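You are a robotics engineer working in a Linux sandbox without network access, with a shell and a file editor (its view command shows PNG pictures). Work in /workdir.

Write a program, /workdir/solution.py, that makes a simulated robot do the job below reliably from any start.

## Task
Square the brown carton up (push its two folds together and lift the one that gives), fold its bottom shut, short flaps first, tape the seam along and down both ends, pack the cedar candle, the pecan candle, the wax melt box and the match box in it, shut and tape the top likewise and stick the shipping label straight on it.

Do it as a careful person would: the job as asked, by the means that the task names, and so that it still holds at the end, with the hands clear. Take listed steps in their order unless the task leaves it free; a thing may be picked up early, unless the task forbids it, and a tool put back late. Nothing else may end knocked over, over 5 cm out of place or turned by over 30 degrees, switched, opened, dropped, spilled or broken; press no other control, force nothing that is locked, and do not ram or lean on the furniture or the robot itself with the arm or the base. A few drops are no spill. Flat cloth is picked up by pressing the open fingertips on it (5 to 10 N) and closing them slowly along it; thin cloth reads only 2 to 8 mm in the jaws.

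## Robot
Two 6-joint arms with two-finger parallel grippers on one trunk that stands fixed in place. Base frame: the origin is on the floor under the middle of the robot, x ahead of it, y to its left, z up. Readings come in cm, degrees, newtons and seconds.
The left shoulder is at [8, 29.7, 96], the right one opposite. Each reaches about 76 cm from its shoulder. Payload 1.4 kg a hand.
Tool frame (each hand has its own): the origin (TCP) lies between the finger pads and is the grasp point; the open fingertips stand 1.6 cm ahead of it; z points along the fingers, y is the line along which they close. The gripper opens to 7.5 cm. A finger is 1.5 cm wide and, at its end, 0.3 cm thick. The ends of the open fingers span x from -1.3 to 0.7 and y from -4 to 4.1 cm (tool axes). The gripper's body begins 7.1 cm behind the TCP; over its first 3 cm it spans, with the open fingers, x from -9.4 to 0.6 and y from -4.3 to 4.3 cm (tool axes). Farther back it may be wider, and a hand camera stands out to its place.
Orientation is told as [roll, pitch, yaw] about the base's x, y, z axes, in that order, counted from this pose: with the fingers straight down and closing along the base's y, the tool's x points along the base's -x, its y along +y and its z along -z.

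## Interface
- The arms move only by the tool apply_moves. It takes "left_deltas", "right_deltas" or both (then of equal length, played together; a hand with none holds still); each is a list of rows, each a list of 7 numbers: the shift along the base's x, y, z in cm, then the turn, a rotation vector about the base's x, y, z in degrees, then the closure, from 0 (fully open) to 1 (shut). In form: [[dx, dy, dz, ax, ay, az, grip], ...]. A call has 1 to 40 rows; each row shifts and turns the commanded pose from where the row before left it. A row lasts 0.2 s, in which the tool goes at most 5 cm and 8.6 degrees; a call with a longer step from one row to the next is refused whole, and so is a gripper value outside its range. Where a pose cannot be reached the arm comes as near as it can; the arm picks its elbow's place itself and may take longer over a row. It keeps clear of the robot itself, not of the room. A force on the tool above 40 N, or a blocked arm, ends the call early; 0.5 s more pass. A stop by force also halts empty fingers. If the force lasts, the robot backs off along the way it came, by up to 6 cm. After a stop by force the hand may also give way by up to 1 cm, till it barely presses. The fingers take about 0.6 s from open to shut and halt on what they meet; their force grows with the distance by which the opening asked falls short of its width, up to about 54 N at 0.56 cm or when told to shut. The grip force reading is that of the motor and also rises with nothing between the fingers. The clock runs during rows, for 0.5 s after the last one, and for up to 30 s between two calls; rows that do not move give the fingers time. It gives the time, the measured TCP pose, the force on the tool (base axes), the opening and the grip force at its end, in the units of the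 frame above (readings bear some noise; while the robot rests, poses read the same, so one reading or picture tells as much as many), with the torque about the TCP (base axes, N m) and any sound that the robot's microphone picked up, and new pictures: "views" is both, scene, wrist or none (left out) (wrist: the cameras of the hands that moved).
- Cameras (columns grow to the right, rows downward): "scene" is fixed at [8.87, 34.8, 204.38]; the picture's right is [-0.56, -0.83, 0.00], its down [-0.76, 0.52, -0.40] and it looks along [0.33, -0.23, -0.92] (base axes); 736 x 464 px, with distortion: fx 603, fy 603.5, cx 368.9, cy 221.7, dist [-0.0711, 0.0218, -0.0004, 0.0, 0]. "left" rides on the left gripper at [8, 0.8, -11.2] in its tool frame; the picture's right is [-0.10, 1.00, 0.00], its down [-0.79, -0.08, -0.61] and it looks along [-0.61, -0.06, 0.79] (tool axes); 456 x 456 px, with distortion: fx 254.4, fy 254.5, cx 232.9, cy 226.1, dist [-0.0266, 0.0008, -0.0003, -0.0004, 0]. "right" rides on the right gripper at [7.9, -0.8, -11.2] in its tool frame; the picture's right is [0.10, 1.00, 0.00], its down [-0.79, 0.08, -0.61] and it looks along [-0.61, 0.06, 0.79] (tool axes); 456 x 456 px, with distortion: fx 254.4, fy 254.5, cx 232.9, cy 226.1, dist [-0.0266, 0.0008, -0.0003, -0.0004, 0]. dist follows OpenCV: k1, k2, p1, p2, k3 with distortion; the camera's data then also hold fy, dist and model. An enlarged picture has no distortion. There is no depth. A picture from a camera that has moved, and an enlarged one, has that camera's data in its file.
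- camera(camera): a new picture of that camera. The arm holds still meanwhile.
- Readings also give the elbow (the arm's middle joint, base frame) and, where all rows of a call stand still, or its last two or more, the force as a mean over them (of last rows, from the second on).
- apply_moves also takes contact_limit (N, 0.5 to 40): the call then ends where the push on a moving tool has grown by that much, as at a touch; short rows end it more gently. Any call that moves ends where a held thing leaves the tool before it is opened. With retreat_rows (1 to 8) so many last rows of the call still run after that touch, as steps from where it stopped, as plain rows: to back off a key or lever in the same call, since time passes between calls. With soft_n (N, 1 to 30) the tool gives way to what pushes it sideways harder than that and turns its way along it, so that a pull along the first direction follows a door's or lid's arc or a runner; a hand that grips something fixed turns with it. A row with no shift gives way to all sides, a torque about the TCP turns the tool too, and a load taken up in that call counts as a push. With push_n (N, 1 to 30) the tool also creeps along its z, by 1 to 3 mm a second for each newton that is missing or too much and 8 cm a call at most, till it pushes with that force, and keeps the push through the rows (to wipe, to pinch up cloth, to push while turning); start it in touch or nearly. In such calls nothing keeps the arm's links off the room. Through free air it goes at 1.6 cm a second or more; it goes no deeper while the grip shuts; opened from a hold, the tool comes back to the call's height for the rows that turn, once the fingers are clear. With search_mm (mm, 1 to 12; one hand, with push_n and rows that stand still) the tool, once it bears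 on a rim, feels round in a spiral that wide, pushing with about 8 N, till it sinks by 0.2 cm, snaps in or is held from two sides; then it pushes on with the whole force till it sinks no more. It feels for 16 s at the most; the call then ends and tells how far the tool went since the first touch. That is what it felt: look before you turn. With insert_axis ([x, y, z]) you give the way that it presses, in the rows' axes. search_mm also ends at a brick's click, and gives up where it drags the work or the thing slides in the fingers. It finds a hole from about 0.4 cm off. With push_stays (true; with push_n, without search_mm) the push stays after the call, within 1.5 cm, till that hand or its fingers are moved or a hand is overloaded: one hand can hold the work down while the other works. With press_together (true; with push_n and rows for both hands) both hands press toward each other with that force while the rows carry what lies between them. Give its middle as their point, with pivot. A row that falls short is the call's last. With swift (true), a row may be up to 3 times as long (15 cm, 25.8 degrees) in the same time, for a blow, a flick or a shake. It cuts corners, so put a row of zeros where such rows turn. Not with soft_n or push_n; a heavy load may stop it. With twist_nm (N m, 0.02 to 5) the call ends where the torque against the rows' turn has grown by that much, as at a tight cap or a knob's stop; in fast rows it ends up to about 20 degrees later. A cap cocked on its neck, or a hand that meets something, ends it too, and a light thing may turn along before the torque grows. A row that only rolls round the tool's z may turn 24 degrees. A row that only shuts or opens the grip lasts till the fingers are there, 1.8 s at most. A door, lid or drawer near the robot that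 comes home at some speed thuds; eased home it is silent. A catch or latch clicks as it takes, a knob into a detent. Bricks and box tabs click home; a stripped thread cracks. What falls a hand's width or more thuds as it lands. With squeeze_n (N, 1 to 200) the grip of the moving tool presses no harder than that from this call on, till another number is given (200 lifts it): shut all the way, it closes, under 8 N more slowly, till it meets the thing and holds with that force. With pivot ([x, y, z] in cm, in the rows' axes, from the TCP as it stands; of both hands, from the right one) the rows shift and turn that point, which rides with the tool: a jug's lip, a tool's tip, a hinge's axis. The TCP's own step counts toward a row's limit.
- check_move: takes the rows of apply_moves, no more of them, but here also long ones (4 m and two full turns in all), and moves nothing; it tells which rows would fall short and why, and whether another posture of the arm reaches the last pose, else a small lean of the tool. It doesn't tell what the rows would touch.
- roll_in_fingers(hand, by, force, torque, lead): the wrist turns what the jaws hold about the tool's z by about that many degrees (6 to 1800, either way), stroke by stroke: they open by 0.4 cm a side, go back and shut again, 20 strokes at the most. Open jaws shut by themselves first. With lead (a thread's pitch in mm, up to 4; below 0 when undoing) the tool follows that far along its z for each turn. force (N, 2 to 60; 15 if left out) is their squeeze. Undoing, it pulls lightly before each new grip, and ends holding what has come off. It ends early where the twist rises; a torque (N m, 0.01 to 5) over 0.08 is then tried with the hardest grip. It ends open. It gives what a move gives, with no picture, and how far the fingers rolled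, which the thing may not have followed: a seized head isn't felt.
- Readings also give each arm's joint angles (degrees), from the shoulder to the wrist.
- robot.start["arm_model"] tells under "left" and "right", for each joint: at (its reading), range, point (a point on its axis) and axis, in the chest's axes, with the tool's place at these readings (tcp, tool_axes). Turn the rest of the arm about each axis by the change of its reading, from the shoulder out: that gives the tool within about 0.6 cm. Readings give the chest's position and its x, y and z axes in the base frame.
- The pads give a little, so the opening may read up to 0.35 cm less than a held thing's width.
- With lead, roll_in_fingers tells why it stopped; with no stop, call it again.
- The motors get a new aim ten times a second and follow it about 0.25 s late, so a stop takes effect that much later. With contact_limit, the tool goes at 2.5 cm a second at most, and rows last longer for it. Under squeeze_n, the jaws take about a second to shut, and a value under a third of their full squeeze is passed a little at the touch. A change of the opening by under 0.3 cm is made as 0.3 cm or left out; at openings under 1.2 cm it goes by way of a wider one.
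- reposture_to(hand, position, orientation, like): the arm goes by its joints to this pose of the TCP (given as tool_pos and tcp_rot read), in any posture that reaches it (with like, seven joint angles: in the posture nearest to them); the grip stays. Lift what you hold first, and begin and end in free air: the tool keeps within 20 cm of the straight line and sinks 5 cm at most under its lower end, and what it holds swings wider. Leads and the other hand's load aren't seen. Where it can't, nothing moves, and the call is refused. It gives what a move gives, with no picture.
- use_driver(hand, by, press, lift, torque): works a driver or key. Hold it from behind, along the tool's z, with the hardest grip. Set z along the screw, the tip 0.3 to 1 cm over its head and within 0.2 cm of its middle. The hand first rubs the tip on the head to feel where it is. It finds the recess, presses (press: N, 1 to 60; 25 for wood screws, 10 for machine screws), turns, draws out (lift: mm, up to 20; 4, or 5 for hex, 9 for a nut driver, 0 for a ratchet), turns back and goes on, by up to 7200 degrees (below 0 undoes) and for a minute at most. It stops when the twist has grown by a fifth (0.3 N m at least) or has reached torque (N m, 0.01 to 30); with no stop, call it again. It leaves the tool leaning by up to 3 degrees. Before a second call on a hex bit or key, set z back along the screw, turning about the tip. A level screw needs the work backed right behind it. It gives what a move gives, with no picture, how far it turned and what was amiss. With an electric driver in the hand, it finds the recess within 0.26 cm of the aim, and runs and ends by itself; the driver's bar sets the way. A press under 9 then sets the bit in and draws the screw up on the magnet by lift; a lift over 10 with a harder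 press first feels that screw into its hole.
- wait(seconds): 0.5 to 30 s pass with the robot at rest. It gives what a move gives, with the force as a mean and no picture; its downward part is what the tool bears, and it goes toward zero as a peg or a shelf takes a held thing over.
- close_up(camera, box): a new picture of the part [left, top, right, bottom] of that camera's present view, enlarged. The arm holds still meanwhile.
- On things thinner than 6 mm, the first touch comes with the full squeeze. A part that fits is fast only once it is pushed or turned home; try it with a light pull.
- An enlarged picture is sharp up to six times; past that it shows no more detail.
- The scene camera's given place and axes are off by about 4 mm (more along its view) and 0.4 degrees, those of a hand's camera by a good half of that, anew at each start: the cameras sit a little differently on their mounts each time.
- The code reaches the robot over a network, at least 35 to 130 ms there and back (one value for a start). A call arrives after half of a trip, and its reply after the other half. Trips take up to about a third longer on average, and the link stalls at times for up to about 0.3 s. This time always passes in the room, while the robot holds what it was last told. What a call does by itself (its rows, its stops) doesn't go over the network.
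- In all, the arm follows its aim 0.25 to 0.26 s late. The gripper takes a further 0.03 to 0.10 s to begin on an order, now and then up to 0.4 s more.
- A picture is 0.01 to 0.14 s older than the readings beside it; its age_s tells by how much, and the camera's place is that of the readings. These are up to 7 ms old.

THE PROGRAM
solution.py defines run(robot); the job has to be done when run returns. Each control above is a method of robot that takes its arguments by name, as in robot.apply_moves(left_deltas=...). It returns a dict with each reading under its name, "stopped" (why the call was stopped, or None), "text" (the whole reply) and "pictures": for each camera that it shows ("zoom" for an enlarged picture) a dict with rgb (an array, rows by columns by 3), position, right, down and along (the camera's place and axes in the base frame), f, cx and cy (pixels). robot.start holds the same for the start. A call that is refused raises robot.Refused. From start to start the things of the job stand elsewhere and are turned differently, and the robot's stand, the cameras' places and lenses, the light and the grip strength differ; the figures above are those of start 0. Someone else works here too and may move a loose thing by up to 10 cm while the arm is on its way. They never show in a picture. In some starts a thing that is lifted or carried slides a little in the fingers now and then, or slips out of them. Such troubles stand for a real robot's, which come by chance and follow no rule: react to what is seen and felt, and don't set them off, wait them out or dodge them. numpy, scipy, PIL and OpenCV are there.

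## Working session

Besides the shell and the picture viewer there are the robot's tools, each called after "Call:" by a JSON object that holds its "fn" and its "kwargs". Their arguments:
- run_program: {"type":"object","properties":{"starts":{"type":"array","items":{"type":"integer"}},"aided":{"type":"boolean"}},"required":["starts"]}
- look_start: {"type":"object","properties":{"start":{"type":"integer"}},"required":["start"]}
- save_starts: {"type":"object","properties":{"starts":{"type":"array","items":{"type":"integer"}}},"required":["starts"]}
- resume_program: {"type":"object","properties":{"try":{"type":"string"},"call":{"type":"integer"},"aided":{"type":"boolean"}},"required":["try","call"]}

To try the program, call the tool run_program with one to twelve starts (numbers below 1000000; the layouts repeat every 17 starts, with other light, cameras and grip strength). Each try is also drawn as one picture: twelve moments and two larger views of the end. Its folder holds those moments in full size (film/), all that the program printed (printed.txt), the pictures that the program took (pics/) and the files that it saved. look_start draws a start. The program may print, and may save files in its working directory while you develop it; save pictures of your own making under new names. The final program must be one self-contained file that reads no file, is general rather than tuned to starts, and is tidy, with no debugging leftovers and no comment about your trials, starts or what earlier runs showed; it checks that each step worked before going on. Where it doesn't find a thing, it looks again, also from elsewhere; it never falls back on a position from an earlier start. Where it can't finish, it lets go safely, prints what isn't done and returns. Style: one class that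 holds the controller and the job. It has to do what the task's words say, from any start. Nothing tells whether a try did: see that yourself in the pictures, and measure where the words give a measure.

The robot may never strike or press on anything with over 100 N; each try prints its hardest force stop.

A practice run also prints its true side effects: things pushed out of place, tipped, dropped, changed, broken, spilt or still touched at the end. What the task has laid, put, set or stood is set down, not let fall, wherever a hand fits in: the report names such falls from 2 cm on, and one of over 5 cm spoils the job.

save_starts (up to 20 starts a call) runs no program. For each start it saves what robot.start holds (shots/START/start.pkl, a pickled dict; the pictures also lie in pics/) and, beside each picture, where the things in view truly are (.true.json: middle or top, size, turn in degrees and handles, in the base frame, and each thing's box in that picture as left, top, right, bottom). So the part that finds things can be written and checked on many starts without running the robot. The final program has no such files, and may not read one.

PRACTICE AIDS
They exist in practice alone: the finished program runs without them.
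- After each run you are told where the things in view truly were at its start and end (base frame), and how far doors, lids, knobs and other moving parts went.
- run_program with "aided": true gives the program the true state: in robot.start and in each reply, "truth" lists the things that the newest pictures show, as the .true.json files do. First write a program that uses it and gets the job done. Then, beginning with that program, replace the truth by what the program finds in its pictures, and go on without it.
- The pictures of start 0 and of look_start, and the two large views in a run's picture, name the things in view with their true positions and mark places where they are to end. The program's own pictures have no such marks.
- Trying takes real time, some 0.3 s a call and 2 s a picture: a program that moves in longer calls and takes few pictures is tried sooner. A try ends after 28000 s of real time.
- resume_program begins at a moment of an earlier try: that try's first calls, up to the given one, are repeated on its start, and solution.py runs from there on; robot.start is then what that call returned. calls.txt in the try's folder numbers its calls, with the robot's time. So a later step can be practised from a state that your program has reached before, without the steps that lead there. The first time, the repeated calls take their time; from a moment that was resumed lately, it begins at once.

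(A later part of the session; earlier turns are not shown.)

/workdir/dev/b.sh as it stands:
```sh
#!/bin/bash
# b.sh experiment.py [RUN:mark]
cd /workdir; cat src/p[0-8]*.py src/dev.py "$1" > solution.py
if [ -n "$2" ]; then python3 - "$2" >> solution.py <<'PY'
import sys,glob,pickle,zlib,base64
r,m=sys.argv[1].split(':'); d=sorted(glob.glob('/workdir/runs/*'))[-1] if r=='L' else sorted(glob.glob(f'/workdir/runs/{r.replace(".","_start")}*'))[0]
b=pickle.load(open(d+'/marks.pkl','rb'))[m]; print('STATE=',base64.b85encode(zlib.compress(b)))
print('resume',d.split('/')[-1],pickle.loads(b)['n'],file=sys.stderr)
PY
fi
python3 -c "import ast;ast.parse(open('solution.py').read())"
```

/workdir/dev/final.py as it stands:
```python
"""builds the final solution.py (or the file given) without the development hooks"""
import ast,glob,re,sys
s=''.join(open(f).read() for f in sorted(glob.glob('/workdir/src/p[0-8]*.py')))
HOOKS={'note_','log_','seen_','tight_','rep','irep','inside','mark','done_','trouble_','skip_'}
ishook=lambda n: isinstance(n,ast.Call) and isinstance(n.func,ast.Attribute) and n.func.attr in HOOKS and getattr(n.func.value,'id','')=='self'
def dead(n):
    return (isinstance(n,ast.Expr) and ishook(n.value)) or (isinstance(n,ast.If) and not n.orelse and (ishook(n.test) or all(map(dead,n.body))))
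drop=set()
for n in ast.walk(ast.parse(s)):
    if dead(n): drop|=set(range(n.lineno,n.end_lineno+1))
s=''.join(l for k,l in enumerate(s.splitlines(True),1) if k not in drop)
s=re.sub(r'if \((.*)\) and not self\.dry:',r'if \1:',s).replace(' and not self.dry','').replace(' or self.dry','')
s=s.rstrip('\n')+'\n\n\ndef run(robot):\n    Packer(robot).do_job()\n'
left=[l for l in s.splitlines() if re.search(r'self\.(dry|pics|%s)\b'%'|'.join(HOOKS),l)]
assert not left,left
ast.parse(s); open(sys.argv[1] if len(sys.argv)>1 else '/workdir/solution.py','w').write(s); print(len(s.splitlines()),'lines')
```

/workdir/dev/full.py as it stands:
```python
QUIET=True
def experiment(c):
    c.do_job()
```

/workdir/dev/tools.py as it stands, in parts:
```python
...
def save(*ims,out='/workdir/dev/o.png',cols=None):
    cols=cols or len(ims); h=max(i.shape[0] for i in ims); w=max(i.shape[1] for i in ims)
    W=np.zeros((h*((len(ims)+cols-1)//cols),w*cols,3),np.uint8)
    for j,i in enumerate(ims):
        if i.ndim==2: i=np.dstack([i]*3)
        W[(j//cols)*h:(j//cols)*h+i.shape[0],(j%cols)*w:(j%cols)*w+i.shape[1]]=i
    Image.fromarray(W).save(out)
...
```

Call:
{"fn": "run_program", "kwargs": {"starts": [221,204,205,240,210,220,218,217], "aided": true}}

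```text
start 221: the program ran to its end; ended at 141 s after 74 calls; force stops 0; side effects: none; picture: runs/111_start221/film.png
truly, at the start (base frame, cm): brown carton middle [46.5, 7.2, 76.2], turned -90.0 degrees; cedar candle middle [57.5, 34.5, 78.3], turned -90.0 degrees; brown carton inside top [42.0, 7.2, 83.6], turned -90.0 degrees; pecan candle middle [49.7, 25.5, 78.3], turned -90.0 degrees; wax melt box middle [57.7, 25.5, 77.8], turned -90.0 degrees; match box middle [49.5, 34.6, 77.5], turned -90.0 degrees; shipping label middle [50.9, -29.5, 83.5], turned -90.0 degrees; brown carton back bottom flap middle [37.7, -7.3, 77.1], turned to 0.0 degrees (shut 90.0, open 0.0); brown carton front bottom flap middle [37.7, 7.2, 76.2], turned to 0.0 degrees (shut 90.0, open 0.0); brown carton back wall middle [46.5, -7.3, 77.1], turned to 178.0 degrees (shut 90.0, open 0.0); brown carton left bottom flap middle [38.1, 10.5, 76.8], turned to 0.0 degrees (shut 90.0, open 0.0); order tray middle [53.5, 30.0, 76.6], turned -90.0 degrees; brown carton left wall middle [46.5, 10.5, 76.8], turned to 2.0 degrees (shut 90.0, open 0.0); brown carton back top flap middle [55.3, -7.3, 77.1], turned to 0.0 degrees (shut 90.0, open 0.0); red tape gun middle [50.0, 48.5, 78.9], turned 0.0 degrees; brown carton left top flap middle [54.9, 10.5, 76.8], turned to 0.0 degrees (shut 90.0, open 0.0)
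truly, at the end (base frame, cm): brown carton middle [45.1, -5.1, 76.2], turned -81.0 degrees; cedar candle middle [57.5, 34.5, 78.3], turned -90.0 degrees; pecan candle middle [49.7, 25.5, 78.3], turned -90.0 degrees; wax melt box middle [57.7, 25.5, 77.8], turned -90.0 degrees; match box middle [49.5, 34.6, 77.5], turned -90.0 degrees; shipping label middle [50.9, -29.5, 83.5], turned -90.0 degrees; brown carton back wall middle [45.1, -5.6, 91.0], turned to 92.2 degrees (shut 90.0, open 0.0); brown carton back bottom flap middle [36.5, -7.0, 91.0], turned to 0.0 degrees (shut 90.0, open 0.0); brown carton back top flap middle [53.8, -4.2, 91.0], turned to 0.0 degrees (shut 90.0, open 0.0); brown carton right wall middle [46.8, -15.9, 83.6], turned to 87.8 degrees (shut 90.0, open 0.0); brown carton right bottom flap middle [38.5, -17.3, 83.6], turned to -0.0 degrees (shut 90.0, open 0.0); brown carton right top flap middle [55.1, -14.6, 83.6], turned to -0.0 degrees (shut 90.0, open 0.0); brown carton left wall middle [43.4, 5.2, 83.6], turned to 87.8 degrees (shut 90.0, open 0.0); brown carton left bottom flap middle [35.1, 3.8, 83.6], turned to 0.0 degrees (shut 90.0, open 0.0); brown carton left top flap middle [51.7, 6.5, 83.6], turned to 0.0 degrees (shut 90.0, open 0.0); brown carton front bottom flap middle [36.4, -6.5, 76.2], turned to 1.1 degrees (shut 90.0, open 0.0)
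truly, parts that move: brown carton back bottom flap turns from 90 (shut) to 0 (open) degrees: 0 at the start, 0 to 0 on the way, 0 at the end; brown carton front bottom flap turns from 90 (shut) to 0 (open) degrees: 0 at the start, 0 to 1.2 on the way, 1.1 at the end; brown carton back wall turns from 90 (shut) to 0 (open) degrees: 178 at the start, 45 to 178 on the way, 92.2 at the end; brown carton left bottom flap turns from 90 (shut) to 0 (open) degrees: 0 at the start, 0 to 0 on the way, 0 at the end; brown carton left wall turns from 90 (shut) to 0 (open) degrees: 2 at the start, 2 to 135 on the way, 87.8 at the end; brown carton back top flap turns from 90 (shut) to 0 (open) degrees: 0 at the start, 0 to 0 on the way, 0 at the end; brown carton left top flap turns from 90 (shut) to 0 (open) degrees: 0 at the start, 0 to 0 on the way, 0 at the end; brown carton front top flap turns from 90 (shut) to 0 (open) degrees: 0 at the start, 0 to 0.1 on the way, 0.1 at the end
s1=31/54 s2=40/73 s3=74/141 real 161

start 204: the program ran to its end; ended at 168 s after 85 calls; force stops 0; side effects: none; picture: runs/111_start204/film.png
truly, at the start (base frame, cm): brown carton middle [46.5, 7.2, 76.2], turned -90.0 degrees; cedar candle middle [57.5, 34.5, 78.3], turned -90.0 degrees; brown carton inside top [42.0, 7.2, 83.6], turned -90.0 degrees; pecan candle middle [49.7, 25.5, 78.3], turned -90.0 degrees; wax melt box middle [57.7, 25.5, 77.8], turned -90.0 degrees; match box middle [49.5, 34.6, 77.5], turned -90.0 degrees; shipping label middle [50.9, -29.5, 83.5], turned -90.0 degrees; brown carton back bottom flap middle [37.7, -7.3, 77.1], turned to 0.0 degrees (shut 90.0, open 0.0); brown carton front bottom flap middle [37.7, 7.2, 76.2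], turned to 0.0 degrees (shut 90.0, open 0.0); brown carton left bottom flap middle [38.1, 10.5, 76.8], turned to 0.0 degrees (shut 90.0, open 0.0); brown carton back wall middle [46.5, -7.3, 77.1], turned to 178.0 degrees (shut 90.0, open 0.0); brown carton left wall middle [46.5, 10.5, 76.8], turned to 2.0 degrees (shut 90.0, open 0.0); teal t-shirt middle [44.1, 68.9, 79.1], its own corners (two of the hem, then the upper outer ends) [[40.9, 67.8, 76.9], [43.5, 67.1, 76.1], [49.9, 60.3, 76.1], [41.4, 78.9, 76.2]], the middle of its top edge [48.5, 70.6, 76.2], 21% lying open; brown carton back top flap middle [55.3, -7.3, 77.1], turned to 0.0 degrees (shut 90.0, open 0.0); red tape gun middle [50.0, 48.5, 78.9], turned 0.0 degrees; brown carton front top flap middle [55.3, 7.2, 76.2], turned to 0.0 degrees (shut 90.0, open 0.0)
truly, at the end (base frame, cm): brown carton middle [44.9, -6.2, 76.2], turned -80.0 degrees; cedar candle middle [57.5, 34.5, 78.3], turned -90.0 degrees; pecan candle middle [49.7, 25.5, 78.3], turned -90.0 degrees; wax melt box middle [57.7, 25.5, 77.8], turned -90.0 degrees; match box middle [49.5, 34.6, 77.5], turned -90.0 degrees; shipping label middle [50.9, -29.5, 83.5], turned -90.0 degrees; brown carton back wall middle [44.8, -5.9, 91.0], turned to 89.2 degrees (shut 90.0, open 0.0); brown carton back bottom flap middle [36.2, -7.5, 91.0], turned to 0.0 degrees (shut 90.0, open 0.0); brown carton back top flap middle [53.4, -4.4, 91.0], turned to 0.0 degrees (shut 90.0, open 0.0); brown carton right wall middle [46.8, -16.6, 83.6], turned to 90.8 degrees (shut 90.0, open 0.0); brown carton right bottom flap middle [38.5, -18.1, 83.6], turned to -0.0 degrees (shut 90.0, open 0.0); brown carton right top flap middle [55.0, -15.0,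 83.6], turned to -0.0 degrees (shut 90.0, open 0.0); brown carton left wall middle [42.9, 4.5, 83.6], turned to 90.8 degrees (shut 90.0, open 0.0); brown carton left bottom flap middle [34.7, 3.0, 83.6], turned to -0.0 degrees (shut 90.0, open 0.0); brown carton front bottom flap middle [36.2, -7.7, 76.3], turned to 1.2 degrees (shut 90.0, open 0.0); brown carton left top flap middle [51.1, 6.0, 83.6], turned to 0.0 degrees (shut 90.0, open 0.0)
truly, parts that move: brown carton back bottom flap turns from 90 (shut) to 0 (open) degrees: 0 at the start, 0 to 0 on the way, 0 at the end; brown carton front bottom flap turns from 90 (shut) to 0 (open) degrees: 0 at the start, 0 to 1.7 on the way, 1.2 at the end; brown carton left bottom flap turns from 90 (shut) to 0 (open) degrees: 0 at the start, 0 to 0 on the way, -0 at the end; brown carton back wall turns from 90 (shut) to 0 (open) degrees: 178 at the start, 45 to 178 on the way, 89.2 at the end; brown carton left wall turns from 90 (shut) to 0 (open) degrees: 2 at the start, 2 to 135 on the way, 90.8 at the end; brown carton back top flap turns from 90 (shut) to 0 (open) degrees: 0 at the start, 0 to 0 on the way, 0 at the end; brown carton front top flap turns from 90 (shut) to 0 (open) degrees: 0 at the start, 0 to 0 on the way, 0 at the end; brown carton left top flap turns from 90 (shut) to 0 (open) degrees: 0 at the start, 0 to 0 on the way, 0 at the end
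s1=31/56 s2=40/74 s3=85/168 real 188

start 205: the program ran to its end; ended at 136 s after 74 calls; force stops 0; side effects: none; picture: runs/111_start205/film.png
truly, at the start (base frame, cm): brown carton middle [36.5, 2.2, 76.2], turned -90.0 degrees; cedar candle middle [47.5, 29.5, 78.3], turned -90.0 degrees; brown carton inside top [32.0, 2.2, 83.6], turned -90.0 degrees; pecan candle middle [39.7, 20.5, 78.3], turned -90.0 degrees; wax melt box middle [47.7, 20.5, 77.8], turned -90.0 degrees; match box middle [39.5, 29.6, 77.5], turned -90.0 degrees; shipping label middle [40.9, -34.5, 83.5], turned -90.0 degrees; brown carton back bottom flap middle [27.7, -12.3, 77.1], turned to 0.0 degrees (shut 90.0, open 0.0); brown carton front bottom flap middle [27.7, 2.2, 76.2], turned to 0.0 degrees (shut 90.0, open 0.0); brown carton back wall middle [36.5, -12.3, 77.1], turned to 178.0 degrees (shut 90.0, open 0.0); brown carton left bottom flap middle [28.1, 5.5, 76.8], turned to 0.0 degrees (shut 90.0, open 0.0); brown carton left wall middle [36.5, 5.5, 76.8], turned to 2.0 degrees (shut 90.0, open 0.0); teal t-shirt middle [34.1, 63.9, 79.1], its own corners (two of the hem, then the upper outer ends) [[30.9, 62.8, 76.9], [33.5, 62.1, 76.1], [39.9, 55.3, 76.1], [31.4, 73.9, 76.2]], the middle of its top edge [38.5, 65.6, 76.2], 21% lying open; brown carton back top flap middle [45.3, -12.3, 77.1], turned to 0.0 degrees (shut 90.0, open 0.0); red tape gun middle [40.0, 43.5, 78.9], turned 0.0 degrees; brown carton front top flap middle [45.3, 2.2, 76.2], turned to 0.0 degrees (shut 90.0, open 0.0)
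truly, at the end (base frame, cm): brown carton middle [41.9, -10.6, 76.2], turned -85.0 degrees; cedar candle middle [47.5, 29.5, 78.3], turned -90.0 degrees; brown carton inside top [37.4, -11.0, 83.6], turned -85.0 degrees; pecan candle middle [39.7, 20.5, 78.3], turned -90.0 degrees; wax melt box middle [47.7, 20.5, 77.8], turned -90.0 degrees; match box middle [39.5, 29.6, 77.5], turned -90.0 degrees; shipping label middle [40.9, -34.5, 83.5], turned -90.0 degrees; brown carton back wall middle [41.9, -11.1, 91.0], turned to 92.1 degrees (shut 90.0, open 0.0); brown carton back bottom flap middle [33.2, -11.9, 91.0], turned to 0.0 degrees (shut 90.0, open 0.0); brown carton back top flap middle [50.7, -10.4, 91.0], turned to 0.0 degrees (shut 90.0, open 0.0); brown carton right wall middle [42.9, -21.5, 83.6], turned to 87.9 degrees (shut 90.0, open 0.0); brown carton right bottom flap middle [34.5, -22.3, 83.6], turned to -0.0 degrees (shut 90.0, open 0.0); brown carton right top flap middle [51.2, -20.8, 83.6], turned to 0.0 degrees (shut 90.0, open 0.0); brown carton left wall middle [41.0, -0.2, 83.6], turned to 87.9 degrees (shut 90.0, open 0.0); brown carton left bottom flap middle [32.6, -1.0, 83.6], turned to 0.0 degrees (shut 90.0, open 0.0); brown carton left top flap middle [49.3, 0.5, 83.6], turned to 0.0 degrees (shut 90.0, open 0.0)
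truly, parts that move: brown carton back bottom flap turns from 90 (shut) to 0 (open) degrees: 0 at the start, 0 to 0 on the way, 0 at the end; brown carton front bottom flap turns from 90 (shut) to 0 (open) degrees: 0 at the start, 0 to 0.2 on the way, 0.2 at the end; brown carton back wall turns from 90 (shut) to 0 (open) degrees: 178 at the start, 45 to 178 on the way, 92.1 at the end; brown carton left bottom flap turns from 90 (shut) to 0 (open) degrees: 0 at the start, 0 to 0 on the way, 0 at the end; brown carton left wall turns from 90 (shut) to 0 (open) degrees: 2 at the start, 2 to 135 on the way, 87.9 at the end; brown carton back top flap turns from 90 (shut) to 0 (open) degrees: 0 at the start, 0 to 0 on the way, 0 at the end; brown carton front top flap turns from 90 (shut) to 0 (open) degrees: 0 at the start, 0 to 0 on the way, 0 at the end; brown carton left top flap turns from 90 (shut) to 0 (open) degrees: 0 at the start, 0 to 0 on the way, 0 at the end
s1=31/56 s2=40/70 s3=74/136 real 159

start 240: the program ran to its end; ended at 165 s after 88 calls; force stops 0; side effects: none; picture: runs/111_start240/film.png
truly, at the start (base frame, cm): brown carton middle [52.1, 3.2, 76.2], turned -102.0 degrees; cedar candle middle [63.1, 30.2, 78.3], turned -89.0 degrees; brown carton inside top [47.7, 4.1, 83.6], turned -102.0 degrees; pecan candle middle [55.4, 21.1, 78.3], turned -89.0 degrees; wax melt box middle [63.4, 21.2, 77.8], turned -89.0 degrees; match box middle [55.1, 30.2, 77.5], turned -89.0 degrees; shipping label middle [54.4, -29.1, 83.5], turned -95.0 degrees; brown carton back bottom flap middle [40.6, -9.3, 77.1], turned to 0.0 degrees (shut 90.0, open 0.0); brown carton front bottom flap middle [43.5, 4.9, 76.2],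 turned to 0.0 degrees (shut 90.0, open 0.0); brown carton back wall middle [49.2, -11.0, 77.1], turned to 178.0 degrees (shut 90.0, open 0.0); brown carton left bottom flap middle [44.5, 8.0, 76.8], turned to 0.0 degrees (shut 90.0, open 0.0); brown carton left wall middle [52.7, 6.4, 76.8], turned to 2.0 degrees (shut 90.0, open 0.0); brown carton back top flap middle [57.7, -12.8, 77.1], turned to 0.0 degrees (shut 90.0, open 0.0); teal t-shirt middle [49.1, 63.9, 79.1], its own corners (two of the hem, then the upper outer ends) [[45.9, 62.8, 76.9], [48.5, 62.2, 76.1], [54.9, 55.3, 76.1], [46.4, 73.9, 76.2]], the middle of its top edge [53.4, 65.6, 76.2], 21% lying open; brown carton front top flap middle [60.7, 1.4, 76.2], turned to 0.0 degrees (shut 90.0, open 0.0); red tape gun middle [53.8, 44.3, 78.9], turned 1.0 degrees
truly, at the end (base frame, cm): brown carton middle [43.7, -1.4, 76.2], turned -85.0 degrees; cedar candle middle [63.1, 30.2, 78.3], turned -89.0 degrees; pecan candle middle [55.4, 21.1, 78.3], turned -89.0 degrees; wax melt box middle [63.4, 21.2, 77.8], turned -89.0 degrees; match box middle [55.1, 30.2, 77.5], turned -89.0 degrees; shipping label middle [54.4, -29.1, 83.5], turned -95.0 degrees; brown carton back wall middle [43.8, -2.1, 91.0], turned to 92.7 degrees (shut 90.0, open 0.0); brown carton back bottom flap middle [35.1, -2.9, 91.0], turned to -0.0 degrees (shut 90.0, open 0.0); brown carton back top flap middle [52.5, -1.2, 91.0], turned to -0.0 degrees (shut 90.0, open 0.0); brown carton right wall middle [44.8, -12.4, 83.6], turned to 87.3 degrees (shut 90.0, open 0.0); brown carton right bottom flap middle [36.5, -13.2, 83.6], turned to -0.0 degrees (shut 90.0, open 0.0); brown carton right top flap middle [53.1, -11.6,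 83.6], turned to -0.0 degrees (shut 90.0, open 0.0); brown carton left wall middle [42.8, 8.9, 83.6], turned to 87.3 degrees (shut 90.0, open 0.0); brown carton left bottom flap middle [34.4, 8.1, 83.6], turned to -0.0 degrees (shut 90.0, open 0.0); brown carton front bottom flap middle [35.0, -2.2, 76.3], turned to 1.3 degrees (shut 90.0, open 0.0); brown carton left top flap middle [51.1, 9.7, 83.6], turned to -0.0 degrees (shut 90.0, open 0.0)
truly, parts that move: brown carton back bottom flap turns from 90 (shut) to 0 (open) degrees: 0 at the start, 0 to 0 on the way, -0 at the end; brown carton front bottom flap turns from 90 (shut) to 0 (open) degrees: 0 at the start, 0 to 2.5 on the way, 1.3 at the end; brown carton back wall turns from 90 (shut) to 0 (open) degrees: 178 at the start, 45 to 178 on the way, 92.7 at the end; brown carton left bottom flap turns from 90 (shut) to 0 (open) degrees: 0 at the start, 0 to 0 on the way, -0 at the end; brown carton left wall turns from 90 (shut) to 0 (open) degrees: 2 at the start, 2 to 135 on the way, 87.3 at the end; brown carton back top flap turns from 90 (shut) to 0 (open) degrees: 0 at the start, 0 to 0 on the way, -0 at the end; brown carton front top flap turns from 90 (shut) to 0 (open) degrees: 0 at the start, 0 to 0.1 on the way, 0.1 at the end; brown carton left top flap turns from 90 (shut) to 0 (open) degrees: 0 at the start, 0 to 0 on the way, -0 at the end
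s1=31/52 s2=40/66 s3=88/164 real 201

start 210: the program ran to its end; ended at 167 s after 90 calls; force stops 0; side effects: none; picture: runs/111_start210/film.png
truly, at the start (base frame, cm): brown carton middle [37.3, 6.3, 76.2], turned -87.0 degrees; cedar candle middle [50.2, 34.3, 78.3], turned -91.0 degrees; brown carton inside top [32.9, 6.0, 83.6], turned -87.0 degrees; pecan candle middle [42.3, 25.4, 78.3], turned -91.0 degrees; wax melt box middle [50.3, 25.3, 77.8], turned -91.0 degrees; match box middle [42.2, 34.5, 77.5], turned -91.0 degrees; shipping label middle [45.6, -27.3, 83.5], turned -60.0 degrees; brown carton back bottom flap middle [29.4, -8.7, 77.1], turned to 0.0 degrees (shut 90.0, open 0.0); brown carton front bottom flap middle [28.6, 5.8, 76.2], turned to 0.0 degrees (shut 90.0, open 0.0); brown carton left bottom flap middle [28.8, 9.1, 76.8], turned to 0.0 degrees (shut 90.0, open 0.0); brown carton back wall middle [38.1, -8.2, 77.1], turned to 178.0 degrees (shut 90.0, open 0.0); brown carton left wall middle [37.2, 9.5, 76.8], turned to 2.0 degrees (shut 90.0, open 0.0); order tray middle [46.2, 29.8, 76.6], turned -91.0 degrees; brown carton back top flap middle [46.9, -7.7, 77.1], turned to 0.0 degrees (shut 90.0, open 0.0); brown carton left top flap middle [45.5, 10.0, 76.8], turned to 0.0 degrees (shut 90.0, open 0.0); brown carton front top flap middle [46.1, 6.7, 76.2], turned to 0.0 degrees (shut 90.0, open 0.0)
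truly, at the end (base frame, cm): brown carton middle [41.2, -3.7, 76.2], turned -89.0 degrees; cedar candle middle [50.2, 34.3, 78.3], turned -91.0 degrees; brown carton inside top [36.7, -3.7, 83.6], turned -89.0 degrees; pecan candle middle [42.3, 25.4, 78.3], turned -91.0 degrees; wax melt box middle [50.3, 25.3, 77.8], turned -91.0 degrees; match box middle [42.2, 34.5, 77.5], turned -91.0 degrees; shipping label middle [45.6, -27.3, 83.5], turned -60.0 degrees; brown carton back wall middle [41.2, -4.2, 91.0], turned to 92.4 degrees (shut 90.0, open 0.0); brown carton back bottom flap middle [32.4, -4.4, 91.0], turned to 0.0 degrees (shut 90.0, open 0.0); brown carton back top flap middle [49.9, -4.1, 91.0], turned to 0.0 degrees (shut 90.0, open 0.0); brown carton right wall middle [41.3, -14.6, 83.6], turned to 87.6 degrees (shut 90.0, open 0.0); brown carton right bottom flap middle [33.0, -14.8, 83.6], turned to -0.0 degrees (shut 90.0, open 0.0); brown carton right top flap middle [49.7, -14.5, 83.6], turned to -0.0 degrees (shut 90.0, open 0.0); brown carton left wall middle [41.0, 6.7, 83.6], turned to 87.6 degrees (shut 90.0, open 0.0); brown carton left bottom flap middle [32.6, 6.6, 83.6], turned to 0.0 degrees (shut 90.0, open 0.0); brown carton left top flap middle [49.4, 6.9, 83.6], turned to 0.0 degrees (shut 90.0, open 0.0)
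truly, parts that move: brown carton back bottom flap turns from 90 (shut) to 0 (open) degrees: 0 at the start, 0 to 0 on the way, 0 at the end; brown carton front bottom flap turns from 90 (shut) to 0 (open) degrees: 0 at the start, 0 to 0.4 on the way, 0.4 at the end; brown carton left bottom flap turns from 90 (shut) to 0 (open) degrees: 0 at the start, 0 to 0 on the way, 0 at the end; brown carton back wall turns from 90 (shut) to 0 (open) degrees: 178 at the start, 45 to 178 on the way, 92.4 at the end; brown carton left wall turns from 90 (shut) to 0 (open) degrees: 2 at the start, 2 to 135 on the way, 87.6 at the end; brown carton back top flap turns from 90 (shut) to 0 (open) degrees: 0 at the start, 0 to 0 on the way, 0 at the end; brown carton left top flap turns from 90 (shut) to 0 (open) degrees: 0 at the start, 0 to 0 on the way, 0 at the end; brown carton front top flap turns from 90 (shut) to 0 (open) degrees: 0 at the start, 0 to 0 on the way, 0 at the end
s1=31/57 s2=40/70 s3=90/166 real 194

start 220: the program ran to its end; ended at 137 s after 73 calls; force stops 0; side effects: none; picture: runs/111_start220/film.png
truly, at the start (base frame, cm): brown carton middle [46.5, 17.2, 76.2], turned -90.0 degrees; cedar candle middle [57.5, 44.5, 78.3], turned -90.0 degrees; brown carton inside top [42.0, 17.2, 83.6], turned -90.0 degrees; pecan candle middle [49.7, 35.5, 78.3], turned -90.0 degrees; wax melt box middle [57.7, 35.5, 77.8], turned -90.0 degrees; match box middle [49.5, 44.6, 77.5], turned -90.0 degrees; shipping label middle [50.9, -19.5, 83.5], turned -90.0 degrees; brown carton back bottom flap middle [37.7, 2.7, 77.1], turned to 0.0 degrees (shut 90.0, open 0.0); brown carton left bottom flap middle [38.1, 20.5, 76.8], turned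 to 0.0 degrees (shut 90.0, open 0.0); brown carton back wall middle [46.5, 2.7, 77.1], turned to 178.0 degrees (shut 90.0, open 0.0); brown carton front bottom flap middle [37.7, 17.2, 76.2], turned to 0.0 degrees (shut 90.0, open 0.0); brown carton left wall middle [46.5, 20.5, 76.8], turned to 2.0 degrees (shut 90.0, open 0.0); order tray middle [53.5, 40.0, 76.6], turned -90.0 degrees; brown carton back top flap middle [55.3, 2.7, 77.1], turned to 0.0 degrees (shut 90.0, open 0.0); brown carton left top flap middle [54.9, 20.5, 76.8], turned to 0.0 degrees (shut 90.0, open 0.0); red tape gun middle [50.0, 58.5, 78.9], turned 0.0 degrees
truly, at the end (base frame, cm): brown carton middle [44.3, 2.8, 76.2], turned -85.0 degrees; cedar candle middle [57.5, 44.5, 78.3], turned -90.0 degrees; pecan candle middle [49.7, 35.5, 78.3], turned -90.0 degrees; wax melt box middle [57.7, 35.5, 77.8], turned -90.0 degrees; match box middle [49.5, 44.6, 77.5], turned -90.0 degrees; shipping label middle [50.9, -19.5, 83.5], turned -90.0 degrees; brown carton back wall middle [44.3, 2.3, 91.0], turned to 91.9 degrees (shut 90.0, open 0.0); brown carton back bottom flap middle [35.6, 1.6, 91.0], turned to 0.0 degrees (shut 90.0, open 0.0); brown carton back top flap middle [53.1, 3.0, 91.0], turned to 0.0 degrees (shut 90.0, open 0.0); brown carton right wall middle [45.2, -8.1, 83.6], turned to 88.1 degrees (shut 90.0, open 0.0); brown carton right bottom flap middle [36.8, -8.8, 83.6], turned to -0.0 degrees (shut 90.0, open 0.0); brown carton right top flap middle [53.5, -7.4, 83.6], turned to -0.0 degrees (shut 90.0, open 0.0); brown carton left wall middle [43.5, 13.2, 83.6], turned to 88.1 degrees (shut 90.0, open 0.0); brown carton left bottom flap middle [35.1, 12.5, 83.6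], turned to 0.0 degrees (shut 90.0, open 0.0); brown carton front bottom flap middle [35.6, 2.1, 76.3], turned to 1.3 degrees (shut 90.0, open 0.0); brown carton left top flap middle [51.8, 13.9, 83.6], turned to 0.0 degrees (shut 90.0, open 0.0)
truly, parts that move: brown carton back bottom flap turns from 90 (shut) to 0 (open) degrees: 0 at the start, 0 to 0 on the way, 0 at the end; brown carton left bottom flap turns from 90 (shut) to 0 (open) degrees: 0 at the start, 0 to 0 on the way, 0 at the end; brown carton back wall turns from 90 (shut) to 0 (open) degrees: 178 at the start, 45 to 178 on the way, 91.9 at the end; brown carton front bottom flap turns from 90 (shut) to 0 (open) degrees: 0 at the start, 0 to 2.5 on the way, 1.3 at the end; brown carton left wall turns from 90 (shut) to 0 (open) degrees: 2 at the start, 2 to 135 on the way, 88.1 at the end; brown carton back top flap turns from 90 (shut) to 0 (open) degrees: 0 at the start, 0 to 0 on the way, 0 at the end; brown carton left top flap turns from 90 (shut) to 0 (open) degrees: 0 at the start, 0 to 0 on the way, 0 at the end; brown carton front top flap turns from 90 (shut) to 0 (open) degrees: 0 at the start, 0 to 0 on the way, 0 at the end
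s1=31/54 s2=40/67 s3=73/137 real 160

start 218: the program ran to its end; ended at 163 s after 93 calls; force stops 0; side effects: none; picture: runs/111_start218/film.png
truly, at the start (base frame, cm): brown carton middle [37.9, 0.7, 76.2], turned -86.0 degrees; cedar candle middle [30.2, 20.3, 78.3], turned 82.0 degrees; brown carton inside top [33.5, 0.4, 83.6], turned -86.0 degrees; pecan candle middle [39.2, 28.1, 78.3], turned 82.0 degrees; wax melt box middle [31.3, 29.2, 77.8], turned 82.0 degrees; match box middle [38.1, 19.1, 77.5], turned 82.0 degrees; shipping label middle [34.1, -33.3, 83.5], turned -94.0 degrees; order tray middle [34.8, 24.2, 76.6], turned 82.0 degrees; brown carton front bottom flap middle [29.2, 0.1, 76.2], turned to 0.0 degrees (shut 90.0, open 0.0); brown carton back bottom flap middle [30.1, -14.3, 77.1], turned to 0.0 degrees (shut 90.0, open 0.0); brown carton left bottom flap middle [29.4, 3.4, 76.8], turned to 0.0 degrees (shut 90.0, open 0.0); brown carton left wall middle [37.7, 3.9, 76.8], turned to 2.0 degrees (shut 90.0, open 0.0); brown carton back wall middle [38.9, -13.8, 77.1], turned to 178.0 degrees (shut 90.0, open 0.0); brown carton left top flap middle [46.1, 4.5, 76.8], turned to 0.0 degrees (shut 90.0, open 0.0); red tape gun middle [38.8, 43.7, 78.9], turned 4.0 degrees; brown carton front top flap middle [46.7, 1.2, 76.2], turned to 0.0 degrees (shut 90.0, open 0.0)
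truly, at the end (base frame, cm): brown carton middle [39.3, -10.1, 76.2], turned -82.0 degrees; cedar candle middle [30.2, 20.3, 78.3], turned 82.0 degrees; brown carton inside top [34.9, -10.7, 83.6], turned -82.0 degrees; pecan candle middle [39.2, 28.1, 78.3], turned 82.0 degrees; wax melt box middle [31.3, 29.2, 77.8], turned 82.0 degrees; match box middle [38.1, 19.1, 77.5], turned 82.0 degrees; shipping label middle [34.1, -33.3, 83.5], turned -94.0 degrees; brown carton back wall middle [39.4, -10.7, 91.0], turned to 92.3 degrees (shut 90.0, open 0.0); brown carton back bottom flap middle [30.7, -11.9, 91.0], turned to 0.0 degrees (shut 90.0, open 0.0); brown carton back top flap middle [48.0, -9.4, 91.0], turned to 0.0 degrees (shut 90.0, open 0.0); brown carton right wall middle [40.9, -21.0, 83.6], turned to 87.7 degrees (shut 90.0, open 0.0); brown carton right bottom flap middle [32.6, -22.2, 83.6], turned to -0.0 degrees (shut 90.0, open 0.0); brown carton right top flap middle [49.1, -19.7, 83.6], turned to -0.0 degrees (shut 90.0, open 0.0); brown carton left wall middle [37.8, 0.2, 83.6], turned to 87.7 degrees (shut 90.0, open 0.0); brown carton left bottom flap middle [29.5, -1.0, 83.6], turned to 0.0 degrees (shut 90.0, open 0.0); brown carton left top flap middle [46.1, 1.4, 83.6], turned to 0.0 degrees (shut 90.0, open 0.0)
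truly, parts that move: brown carton front bottom flap turns from 90 (shut) to 0 (open) degrees: 0 at the start, 0 to 1 on the way, 1 at the end; brown carton back bottom flap turns from 90 (shut) to 0 (open) degrees: 0 at the start, 0 to 0 on the way, 0 at the end; brown carton left bottom flap turns from 90 (shut) to 0 (open) degrees: 0 at the start, 0 to 0 on the way, 0 at the end; brown carton left wall turns from 90 (shut) to 0 (open) degrees: 2 at the start, 2 to 135 on the way, 87.7 at the end; brown carton back wall turns from 90 (shut) to 0 (open) degrees: 178 at the start, 45 to 178 on the way, 92.3 at the end; brown carton left top flap turns from 90 (shut) to 0 (open) degrees: 0 at the start, 0 to 0 on the way, 0 at the end; brown carton front top flap turns from 90 (shut) to 0 (open) degrees: 0 at the start, 0 to 0 on the way, 0 at the end; brown carton back top flap turns from 90 (shut) to 0 (open) degrees: 0 at the start, 0 to 0 on the way, 0 at the end
s1=35/60 s2=44/74 s3=93/162 real 186

start 217: the program ran to its end; ended at 134 s after 74 calls; force stops 0; side effects: none; picture: runs/111_start217/film.png
truly, at the start (base frame, cm): brown carton middle [38.5, 8.9, 76.2], turned -81.0 degrees; cedar candle middle [49.5, 41.8, 78.3], turned -82.0 degrees; brown carton inside top [34.1, 8.2, 83.6], turned -81.0 degrees; pecan candle middle [43.0, 31.8, 78.3], turned -82.0 degrees; wax melt box middle [51.0, 32.9, 77.8], turned -82.0 degrees; match box middle [41.6, 40.8, 77.5], turned -82.0 degrees; shipping label middle [44.9, -26.5, 83.5], turned -75.0 degrees; order tray middle [46.2, 36.8, 76.6], turned -82.0 degrees; label feeder middle [47.4, -25.9, 79.7], turned -75.0 degrees; red tape gun middle [44.7, 55.5, 78.9], turned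 -1.0 degrees; brown carton left wall middle [38.1, 12.1, 76.8], turned to 2.0 degrees (shut 90.0, open 0.0); brown carton left bottom flap middle [29.8, 10.8, 76.8], turned to 0.0 degrees (shut 90.0, open 0.0); brown carton left top flap middle [46.3, 13.4, 76.8], turned to 0.0 degrees (shut 90.0, open 0.0); brown carton right bottom flap middle [33.0, -10.0, 76.4], turned to -0.0 degrees (shut 90.0, open 0.0); brown carton back bottom flap middle [32.1, -6.8, 77.1], turned to 0.0 degrees (shut 90.0, open 0.0); brown carton front bottom flap middle [29.9, 7.5, 76.2], turned to 0.0 degrees (shut 90.0, open 0.0)
truly, at the end (base frame, cm): brown carton middle [45.1, -1.9, 76.2], turned -81.0 degrees; cedar candle middle [49.5, 41.8, 78.3], turned -82.0 degrees; brown carton inside top [40.7, -2.5, 83.6], turned -81.0 degrees; pecan candle middle [43.0, 31.8, 78.3], turned -82.0 degrees; wax melt box middle [51.0, 32.9, 77.8], turned -82.0 degrees; match box middle [41.6, 40.8, 77.5], turned -82.0 degrees; shipping label middle [44.9, -26.5, 83.5], turned -75.0 degrees; brown carton back wall middle [45.2, -2.4, 91.0], turned to 92.1 degrees (shut 90.0, open 0.0); brown carton back bottom flap middle [36.5, -3.7, 91.0], turned to -0.0 degrees (shut 90.0, open 0.0); brown carton back top flap middle [53.8, -1.0, 91.0], turned to -0.0 degrees (shut 90.0, open 0.0); brown carton right wall middle [46.8, -12.7, 83.6], turned to 87.9 degrees (shut 90.0, open 0.0); brown carton right bottom flap middle [38.5, -13.9, 83.6], turned to -0.0 degrees (shut 90.0, open 0.0); brown carton right top flap middle [55.0, -11.4, 83.6], turned to -0.0 degrees (shut 90.0, open 0.0); brown carton left wall middle [43.5, 8.5, 83.6], turned to 87.9 degrees (shut 90.0, open 0.0); brown carton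 left bottom flap middle [35.2, 7.2, 83.6], turned to -0.0 degrees (shut 90.0, open 0.0); brown carton front bottom flap middle [36.4, -3.2, 76.2], turned to 0.4 degrees (shut 90.0, open 0.0)
truly, parts that move: brown carton left wall turns from 90 (shut) to 0 (open) degrees: 2 at the start, 2 to 135 on the way, 87.9 at the end; brown carton left bottom flap turns from 90 (shut) to 0 (open) degrees: 0 at the start, 0 to 0 on the way, -0 at the end; brown carton left top flap turns from 90 (shut) to 0 (open) degrees: 0 at the start, 0 to 0.7 on the way, 0.7 at the end; brown carton right bottom flap turns from 90 (shut) to 0 (open) degrees: -0 at the start, -0 to -0 on the way, -0 at the end; brown carton back bottom flap turns from 90 (shut) to 0 (open) degrees: 0 at the start, 0 to 0 on the way, -0 at the end; brown carton front bottom flap turns from 90 (shut) to 0 (open) degrees: 0 at the start, 0 to 0.4 on the way, 0.4 at the end; brown carton right wall turns from 90 (shut) to 0 (open) degrees: 2 at the start, 2 to 135 on the way, 87.9 at the end; brown carton back wall turns from 90 (shut) to 0 (open) degrees: 178 at the start, 45 to 178 on the way, 92.1 at the end
s1=31/54 s2=40/66 s3=74/134 real 158
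```

```bash
cd /workdir; for d in runs/111_*; do echo == $d; sed -n '/@s2/,$p' $d/log.txt | tail -n +2 | grep -v "^$" | cut -c1-330; done
```

```text
== runs/111_start204
<stances: [-3 10 -27 0 20 10] 0.4> #45 saw q0.90/3  err[0.0 0.0 0.0]-0,0 | 
<raised: [0] 0.0 -0.1> <met: [13 94] 35.3> <open the carton: [44.0 -3.1 76.0]-0 1.9> <45: [15] 32.6 10.1> #63 saw q0.89/1  err[0.0 -0.1 0.0]-0,-0 | w79 K[44.8 -5.0 83.5] x97
<upright: [1] -0.2> #74 saw q0.93/1  err[0.1 -0.1 0.0]-0,-0 | w88 K[44.8 -5.0 83.6] x98
<upright: [1] -0.2> #85 saw q0.94/1  err[0.0 -0.1 0.0]-0,0 | w91 K[44.9 -6.0 83.6] x100
@s3=85 t168 The carton is packed, taped and labelled.
== runs/111_start205
<stances: [-3 10 -27 0 20 10] 0.4> #47 saw q0.88/3  err[0.1 0.1 -0.1]-0,-0 | K[36.5 -5.1 76.7]
<raised: [1] 0.0 0.0> <met: [30 73] 35.7> <open the carton: [41.8 -8.0 76.0]-0 1.8> <45: [15] 33.3 10.1> #63 saw q0.82/1  err[0.1 0.0 0.0]-0,-0 | w79 K[42.0 -10.7 83.5] x94
<upright: [1] -0.2> #74 saw q0.85/1  err[0.1 0.0 0.0]-0,-0 | w88 K[41.9 -10.9 83.6] x95
@s3=74 t136 The carton is packed, taped and labelled.
== runs/111_start210
#45 saw q0.80/3  err[0.4 -0.1 -0.1]-0,0 | 
<reach the folds: [37.0 9.2 76.0]0 0.5> #51 saw q0.79/3  err[0.3 0.1 -0.1]-0,1 | K[36.9 1.0 76.7] x91
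<stances: [-3 10 -27 0 20 10] 0.4> #56 saw q0.81/3  err[0.3 -0.1 0.0]-0,0 | 
<raised: [-4] 0.0 0.1> <met: [31 85] 35.7> <open the carton: [41.0 -2.0 76.0]-6 1.9> <45: [15] 33.2 10.2> #73 saw q0.56/1  err[0.4 -0.1 0.0]-0,0 | w79 K[41.2 -3.9 83.5] x90
#76 saw q0.56/1  err[0.4 -5.7 -7.2]-0,-80 | 
#77 saw q0.83/1  err[0.4 -0.1 0.0]0,0 | 
#78 saw q0.84/1  err[0.4 -0.1 0.0]0,0 | 
#79 saw q0.84/1  err[0.4 -0.1 0.0]0,0 | 
<upright: [1] -0.1> #90 saw q0.69/1  err[0.4 -0.1 0.0]-0,0 | w88 K[41.2 -3.9 83.6] x91
@s3=90 t166 The carton is packed, taped and labelled.
== runs/111_start217
<stances: [0 10 -27 0 10 -4] 0.2> #45 saw q0.87/3  err[0.0 0.3 -0.1]0,-0 | K[39.7 1.7 76.7]
<raised: [6] 0.0 0.0> <met: [25 93] 35.8> <open the carton: [44.0 1.0 76.0]4 2.0> <45: [15] 32.8 10.8> #62 saw q0.92/1  err[0.1 0.4 0.0]-0,-0 | w80 K[44.9 -2.0 83.5]
<upright: [1] -0.2> #74 saw q0.85/2  err[0.0 0.4 0.0]0,-0 | w88 K[45.2 -2.1 83.6]
@s3=74 t134 The carton is packed, taped and labelled.
== runs/111_start218
#49 saw q0.84/3  err[0.1 0.6 -0.1]0,0 | 
<reach the folds: [37.2 2.1 76.0]8 0.1> #55 saw q0.79/3  err[0.1 0.6 -0.1]0,1 | K[38.3 -6.5 76.7]
<stances: [-3 10 -27 0 0 -4] -0.1> #62 saw q0.89/3  err[0.1 0.6 -0.1]0,-0 | K[38.3 -6.4 76.7]
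<raised: [3] 0.2 -0.1> <met: [26 98] 35.8> <open the carton: [38.2 -7.1 76.0]2 1.5> <45: [15] 32.8 10.3> #79 saw q0.91/1  err[0.1 0.4 0.0]-0,0 | w79 K[39.4 -10.0 83.5] x98
<upright: [1] -0.1> #93 saw q0.88/1  err[0.1 0.5 0.0]0,0 | w88 K[39.3 -10.4 83.6]
@s3=93 t162 The carton is packed, taped and labelled.
== runs/111_start220
<stances: [-3 10 -27 0 20 10] 0.4> #45 saw q0.93/3  err[0.3 -0.4 0.0]-0,0 | K[46.5 9.9 76.7]
<raised: [1] 0.3 0.1> <met: [13 77] 35.5> <open the carton: [44.0 4.6 76.0]-6 1.9> <45: [15] 33.0 10.0> #62 saw q0.95/1  err[0.2 -0.4 0.0]-0,0 | w80 K[44.5 2.8 83.5] x94
<upright: [1] -0.1> #73 saw q0.93/1  err[0.2 -0.3 0.0]-0,0 | w88 K[44.3 2.5 83.6] x95
@s3=73 t137 The carton is packed, taped and labelled.
== runs/111_start221
<stances: [-3 10 -27 0 20 10] 0.4> #45 saw q0.92/3  err[-0.2 0.1 -0.1]-0,-0 | 
<raised: [-3] -0.1 -0.1> <met: [5 80] 35.6> <open the carton: [44.0 -3.0 76.0]-0 1.9> <45: [15] 33.1 9.7> #62 saw q0.96/1  err[-0.3 0.0 0.0]-0,0 | w80 K[45.1 -5.0 83.5] x98
<upright: [1] -0.2> #74 saw q0.92/2  err[-0.2 0.1 0.0]-0,0 | w88 K[45.1 -5.4 83.6] x99
@s3=74 t141 The carton is packed, taped and labelled.
== runs/111_start240
#45 saw q0.81/3  err[-0.2 0.3 -0.2]-0,-0 | K[50.6 -4.0 76.7]
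<reach the folds: [47.8 6.4 76.0]-8 0.4> #51 saw q0.82/3  err[-0.3 0.2 -0.1]-0,-0 | K[47.8 -1.7 76.7] x83
<stances: [-3 10 -27 0 20 10] 0.4> #56 saw q0.87/3  err[-0.3 0.1 -0.1]-0,-1 | K[47.9 -1.6 76.6]
<raised: [4] 0.1 0.0> <met: [4 60] 35.7> <open the carton: [42.5 0.2 76.0]-3 1.9> <45: [15] 35.0 8.7> <45: [20] 35.0 8.7> <45: [24] 32.4 11.1> #77 saw q0.97/1  err[-0.3 0.2 0.0]-0,0 | w78 K[43.5 -2.0 83.5] x95
<upright: [1] -0.2> #88 saw q0.91/1  err[-0.3 0.2 0.0]-0,0 | w87 K[43.8 -1.7 83.6]
@s3=88 t164 The carton is packed, taped and labelled.
```

```bash
cd /workdir && dev/b.sh dev/full.py && time dev/dall.sh; grep -ac "Could not" /tmp/d{0..16}.txt | tr '\n' ' '; python3 dev/final.py && python3 dev/lint.py solution.py | grep -v "unused self"; wc solution.py
cat > dev/ends.py <<'E'
import sys,glob
from PIL import Image,ImageDraw
ds=sorted(glob.glob(f'/workdir/runs/{sys.argv[1]}_start*')); W=4; w=380
ims=[]
for d in ds:
    f=sorted(glob.glob(d+'/pics/*_zoom.png'),key=lambda f:int(f.split('/')[-1].split('_')[0]))[-1]
    im=Image.open(f).convert('RGB'); im.thumbnail((w,w)); ImageDraw.Draw(im).text((4,4),d[-3:],fill=(0,255,0)); ims.append(im)
h=max(i.height for i in ims)
o=Image.new('RGB',(W*w,h*((len(ims)+W-1)//W)))
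for k,i in enumerate(ims): o.paste(i,(k%W*w,k//W*h))
o.save('/workdir/dev/o.png')
E
python3 dev/ends.py 108
```

```text
Still running in the background as job /tmp/bash_jobs.1000/1feaabc673d6 (pid 16719).
```

View /workdir/dev/o.png

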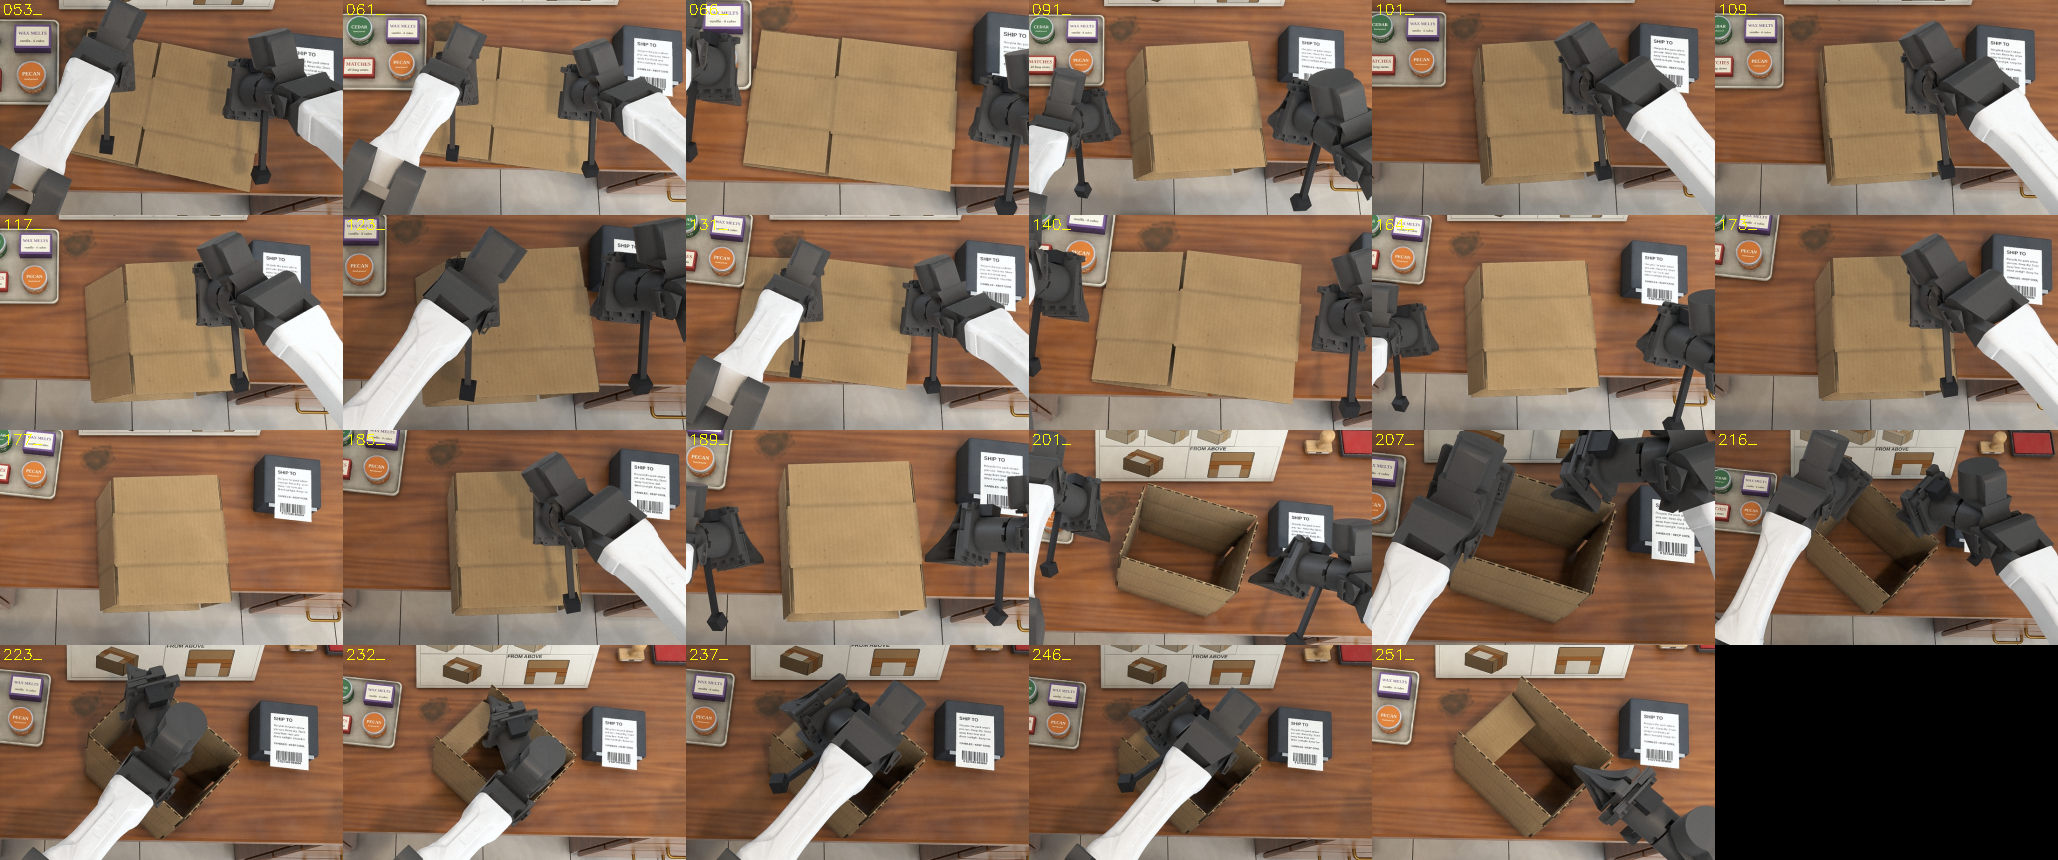

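```bash
cat /tmp/bash_jobs.1000/1feaabc673d6/std{out,err}
```

```text
/tmp/d0.txt:0 /tmp/d1.txt:0 /tmp/d2.txt:0 /tmp/d3.txt:0 /tmp/d4.txt:0 /tmp/d5.txt:0 /tmp/d6.txt:0 /tmp/d7.txt:0 /tmp/d8.txt:0 /tmp/d9.txt:0 /tmp/d10.txt:0 /tmp/d11.txt:0 /tmp/d12.txt:0 /tmp/d13.txt:0 /tmp/d14.txt:0 /tmp/d15.txt:0 /tmp/d16.txt:0 2534 lines
unused in spot {'self'}
unused in best {'self'}
unused in fold_pose {'self'}
unused in pinch_pose {'self'}
unused in attempt {'self'}
undefined attrs set() unread set()
long lines 0 140
  2534  17973 141789 solution.py

real	11m46.495s
user	21m5.334s
sys	0m58.287s
```

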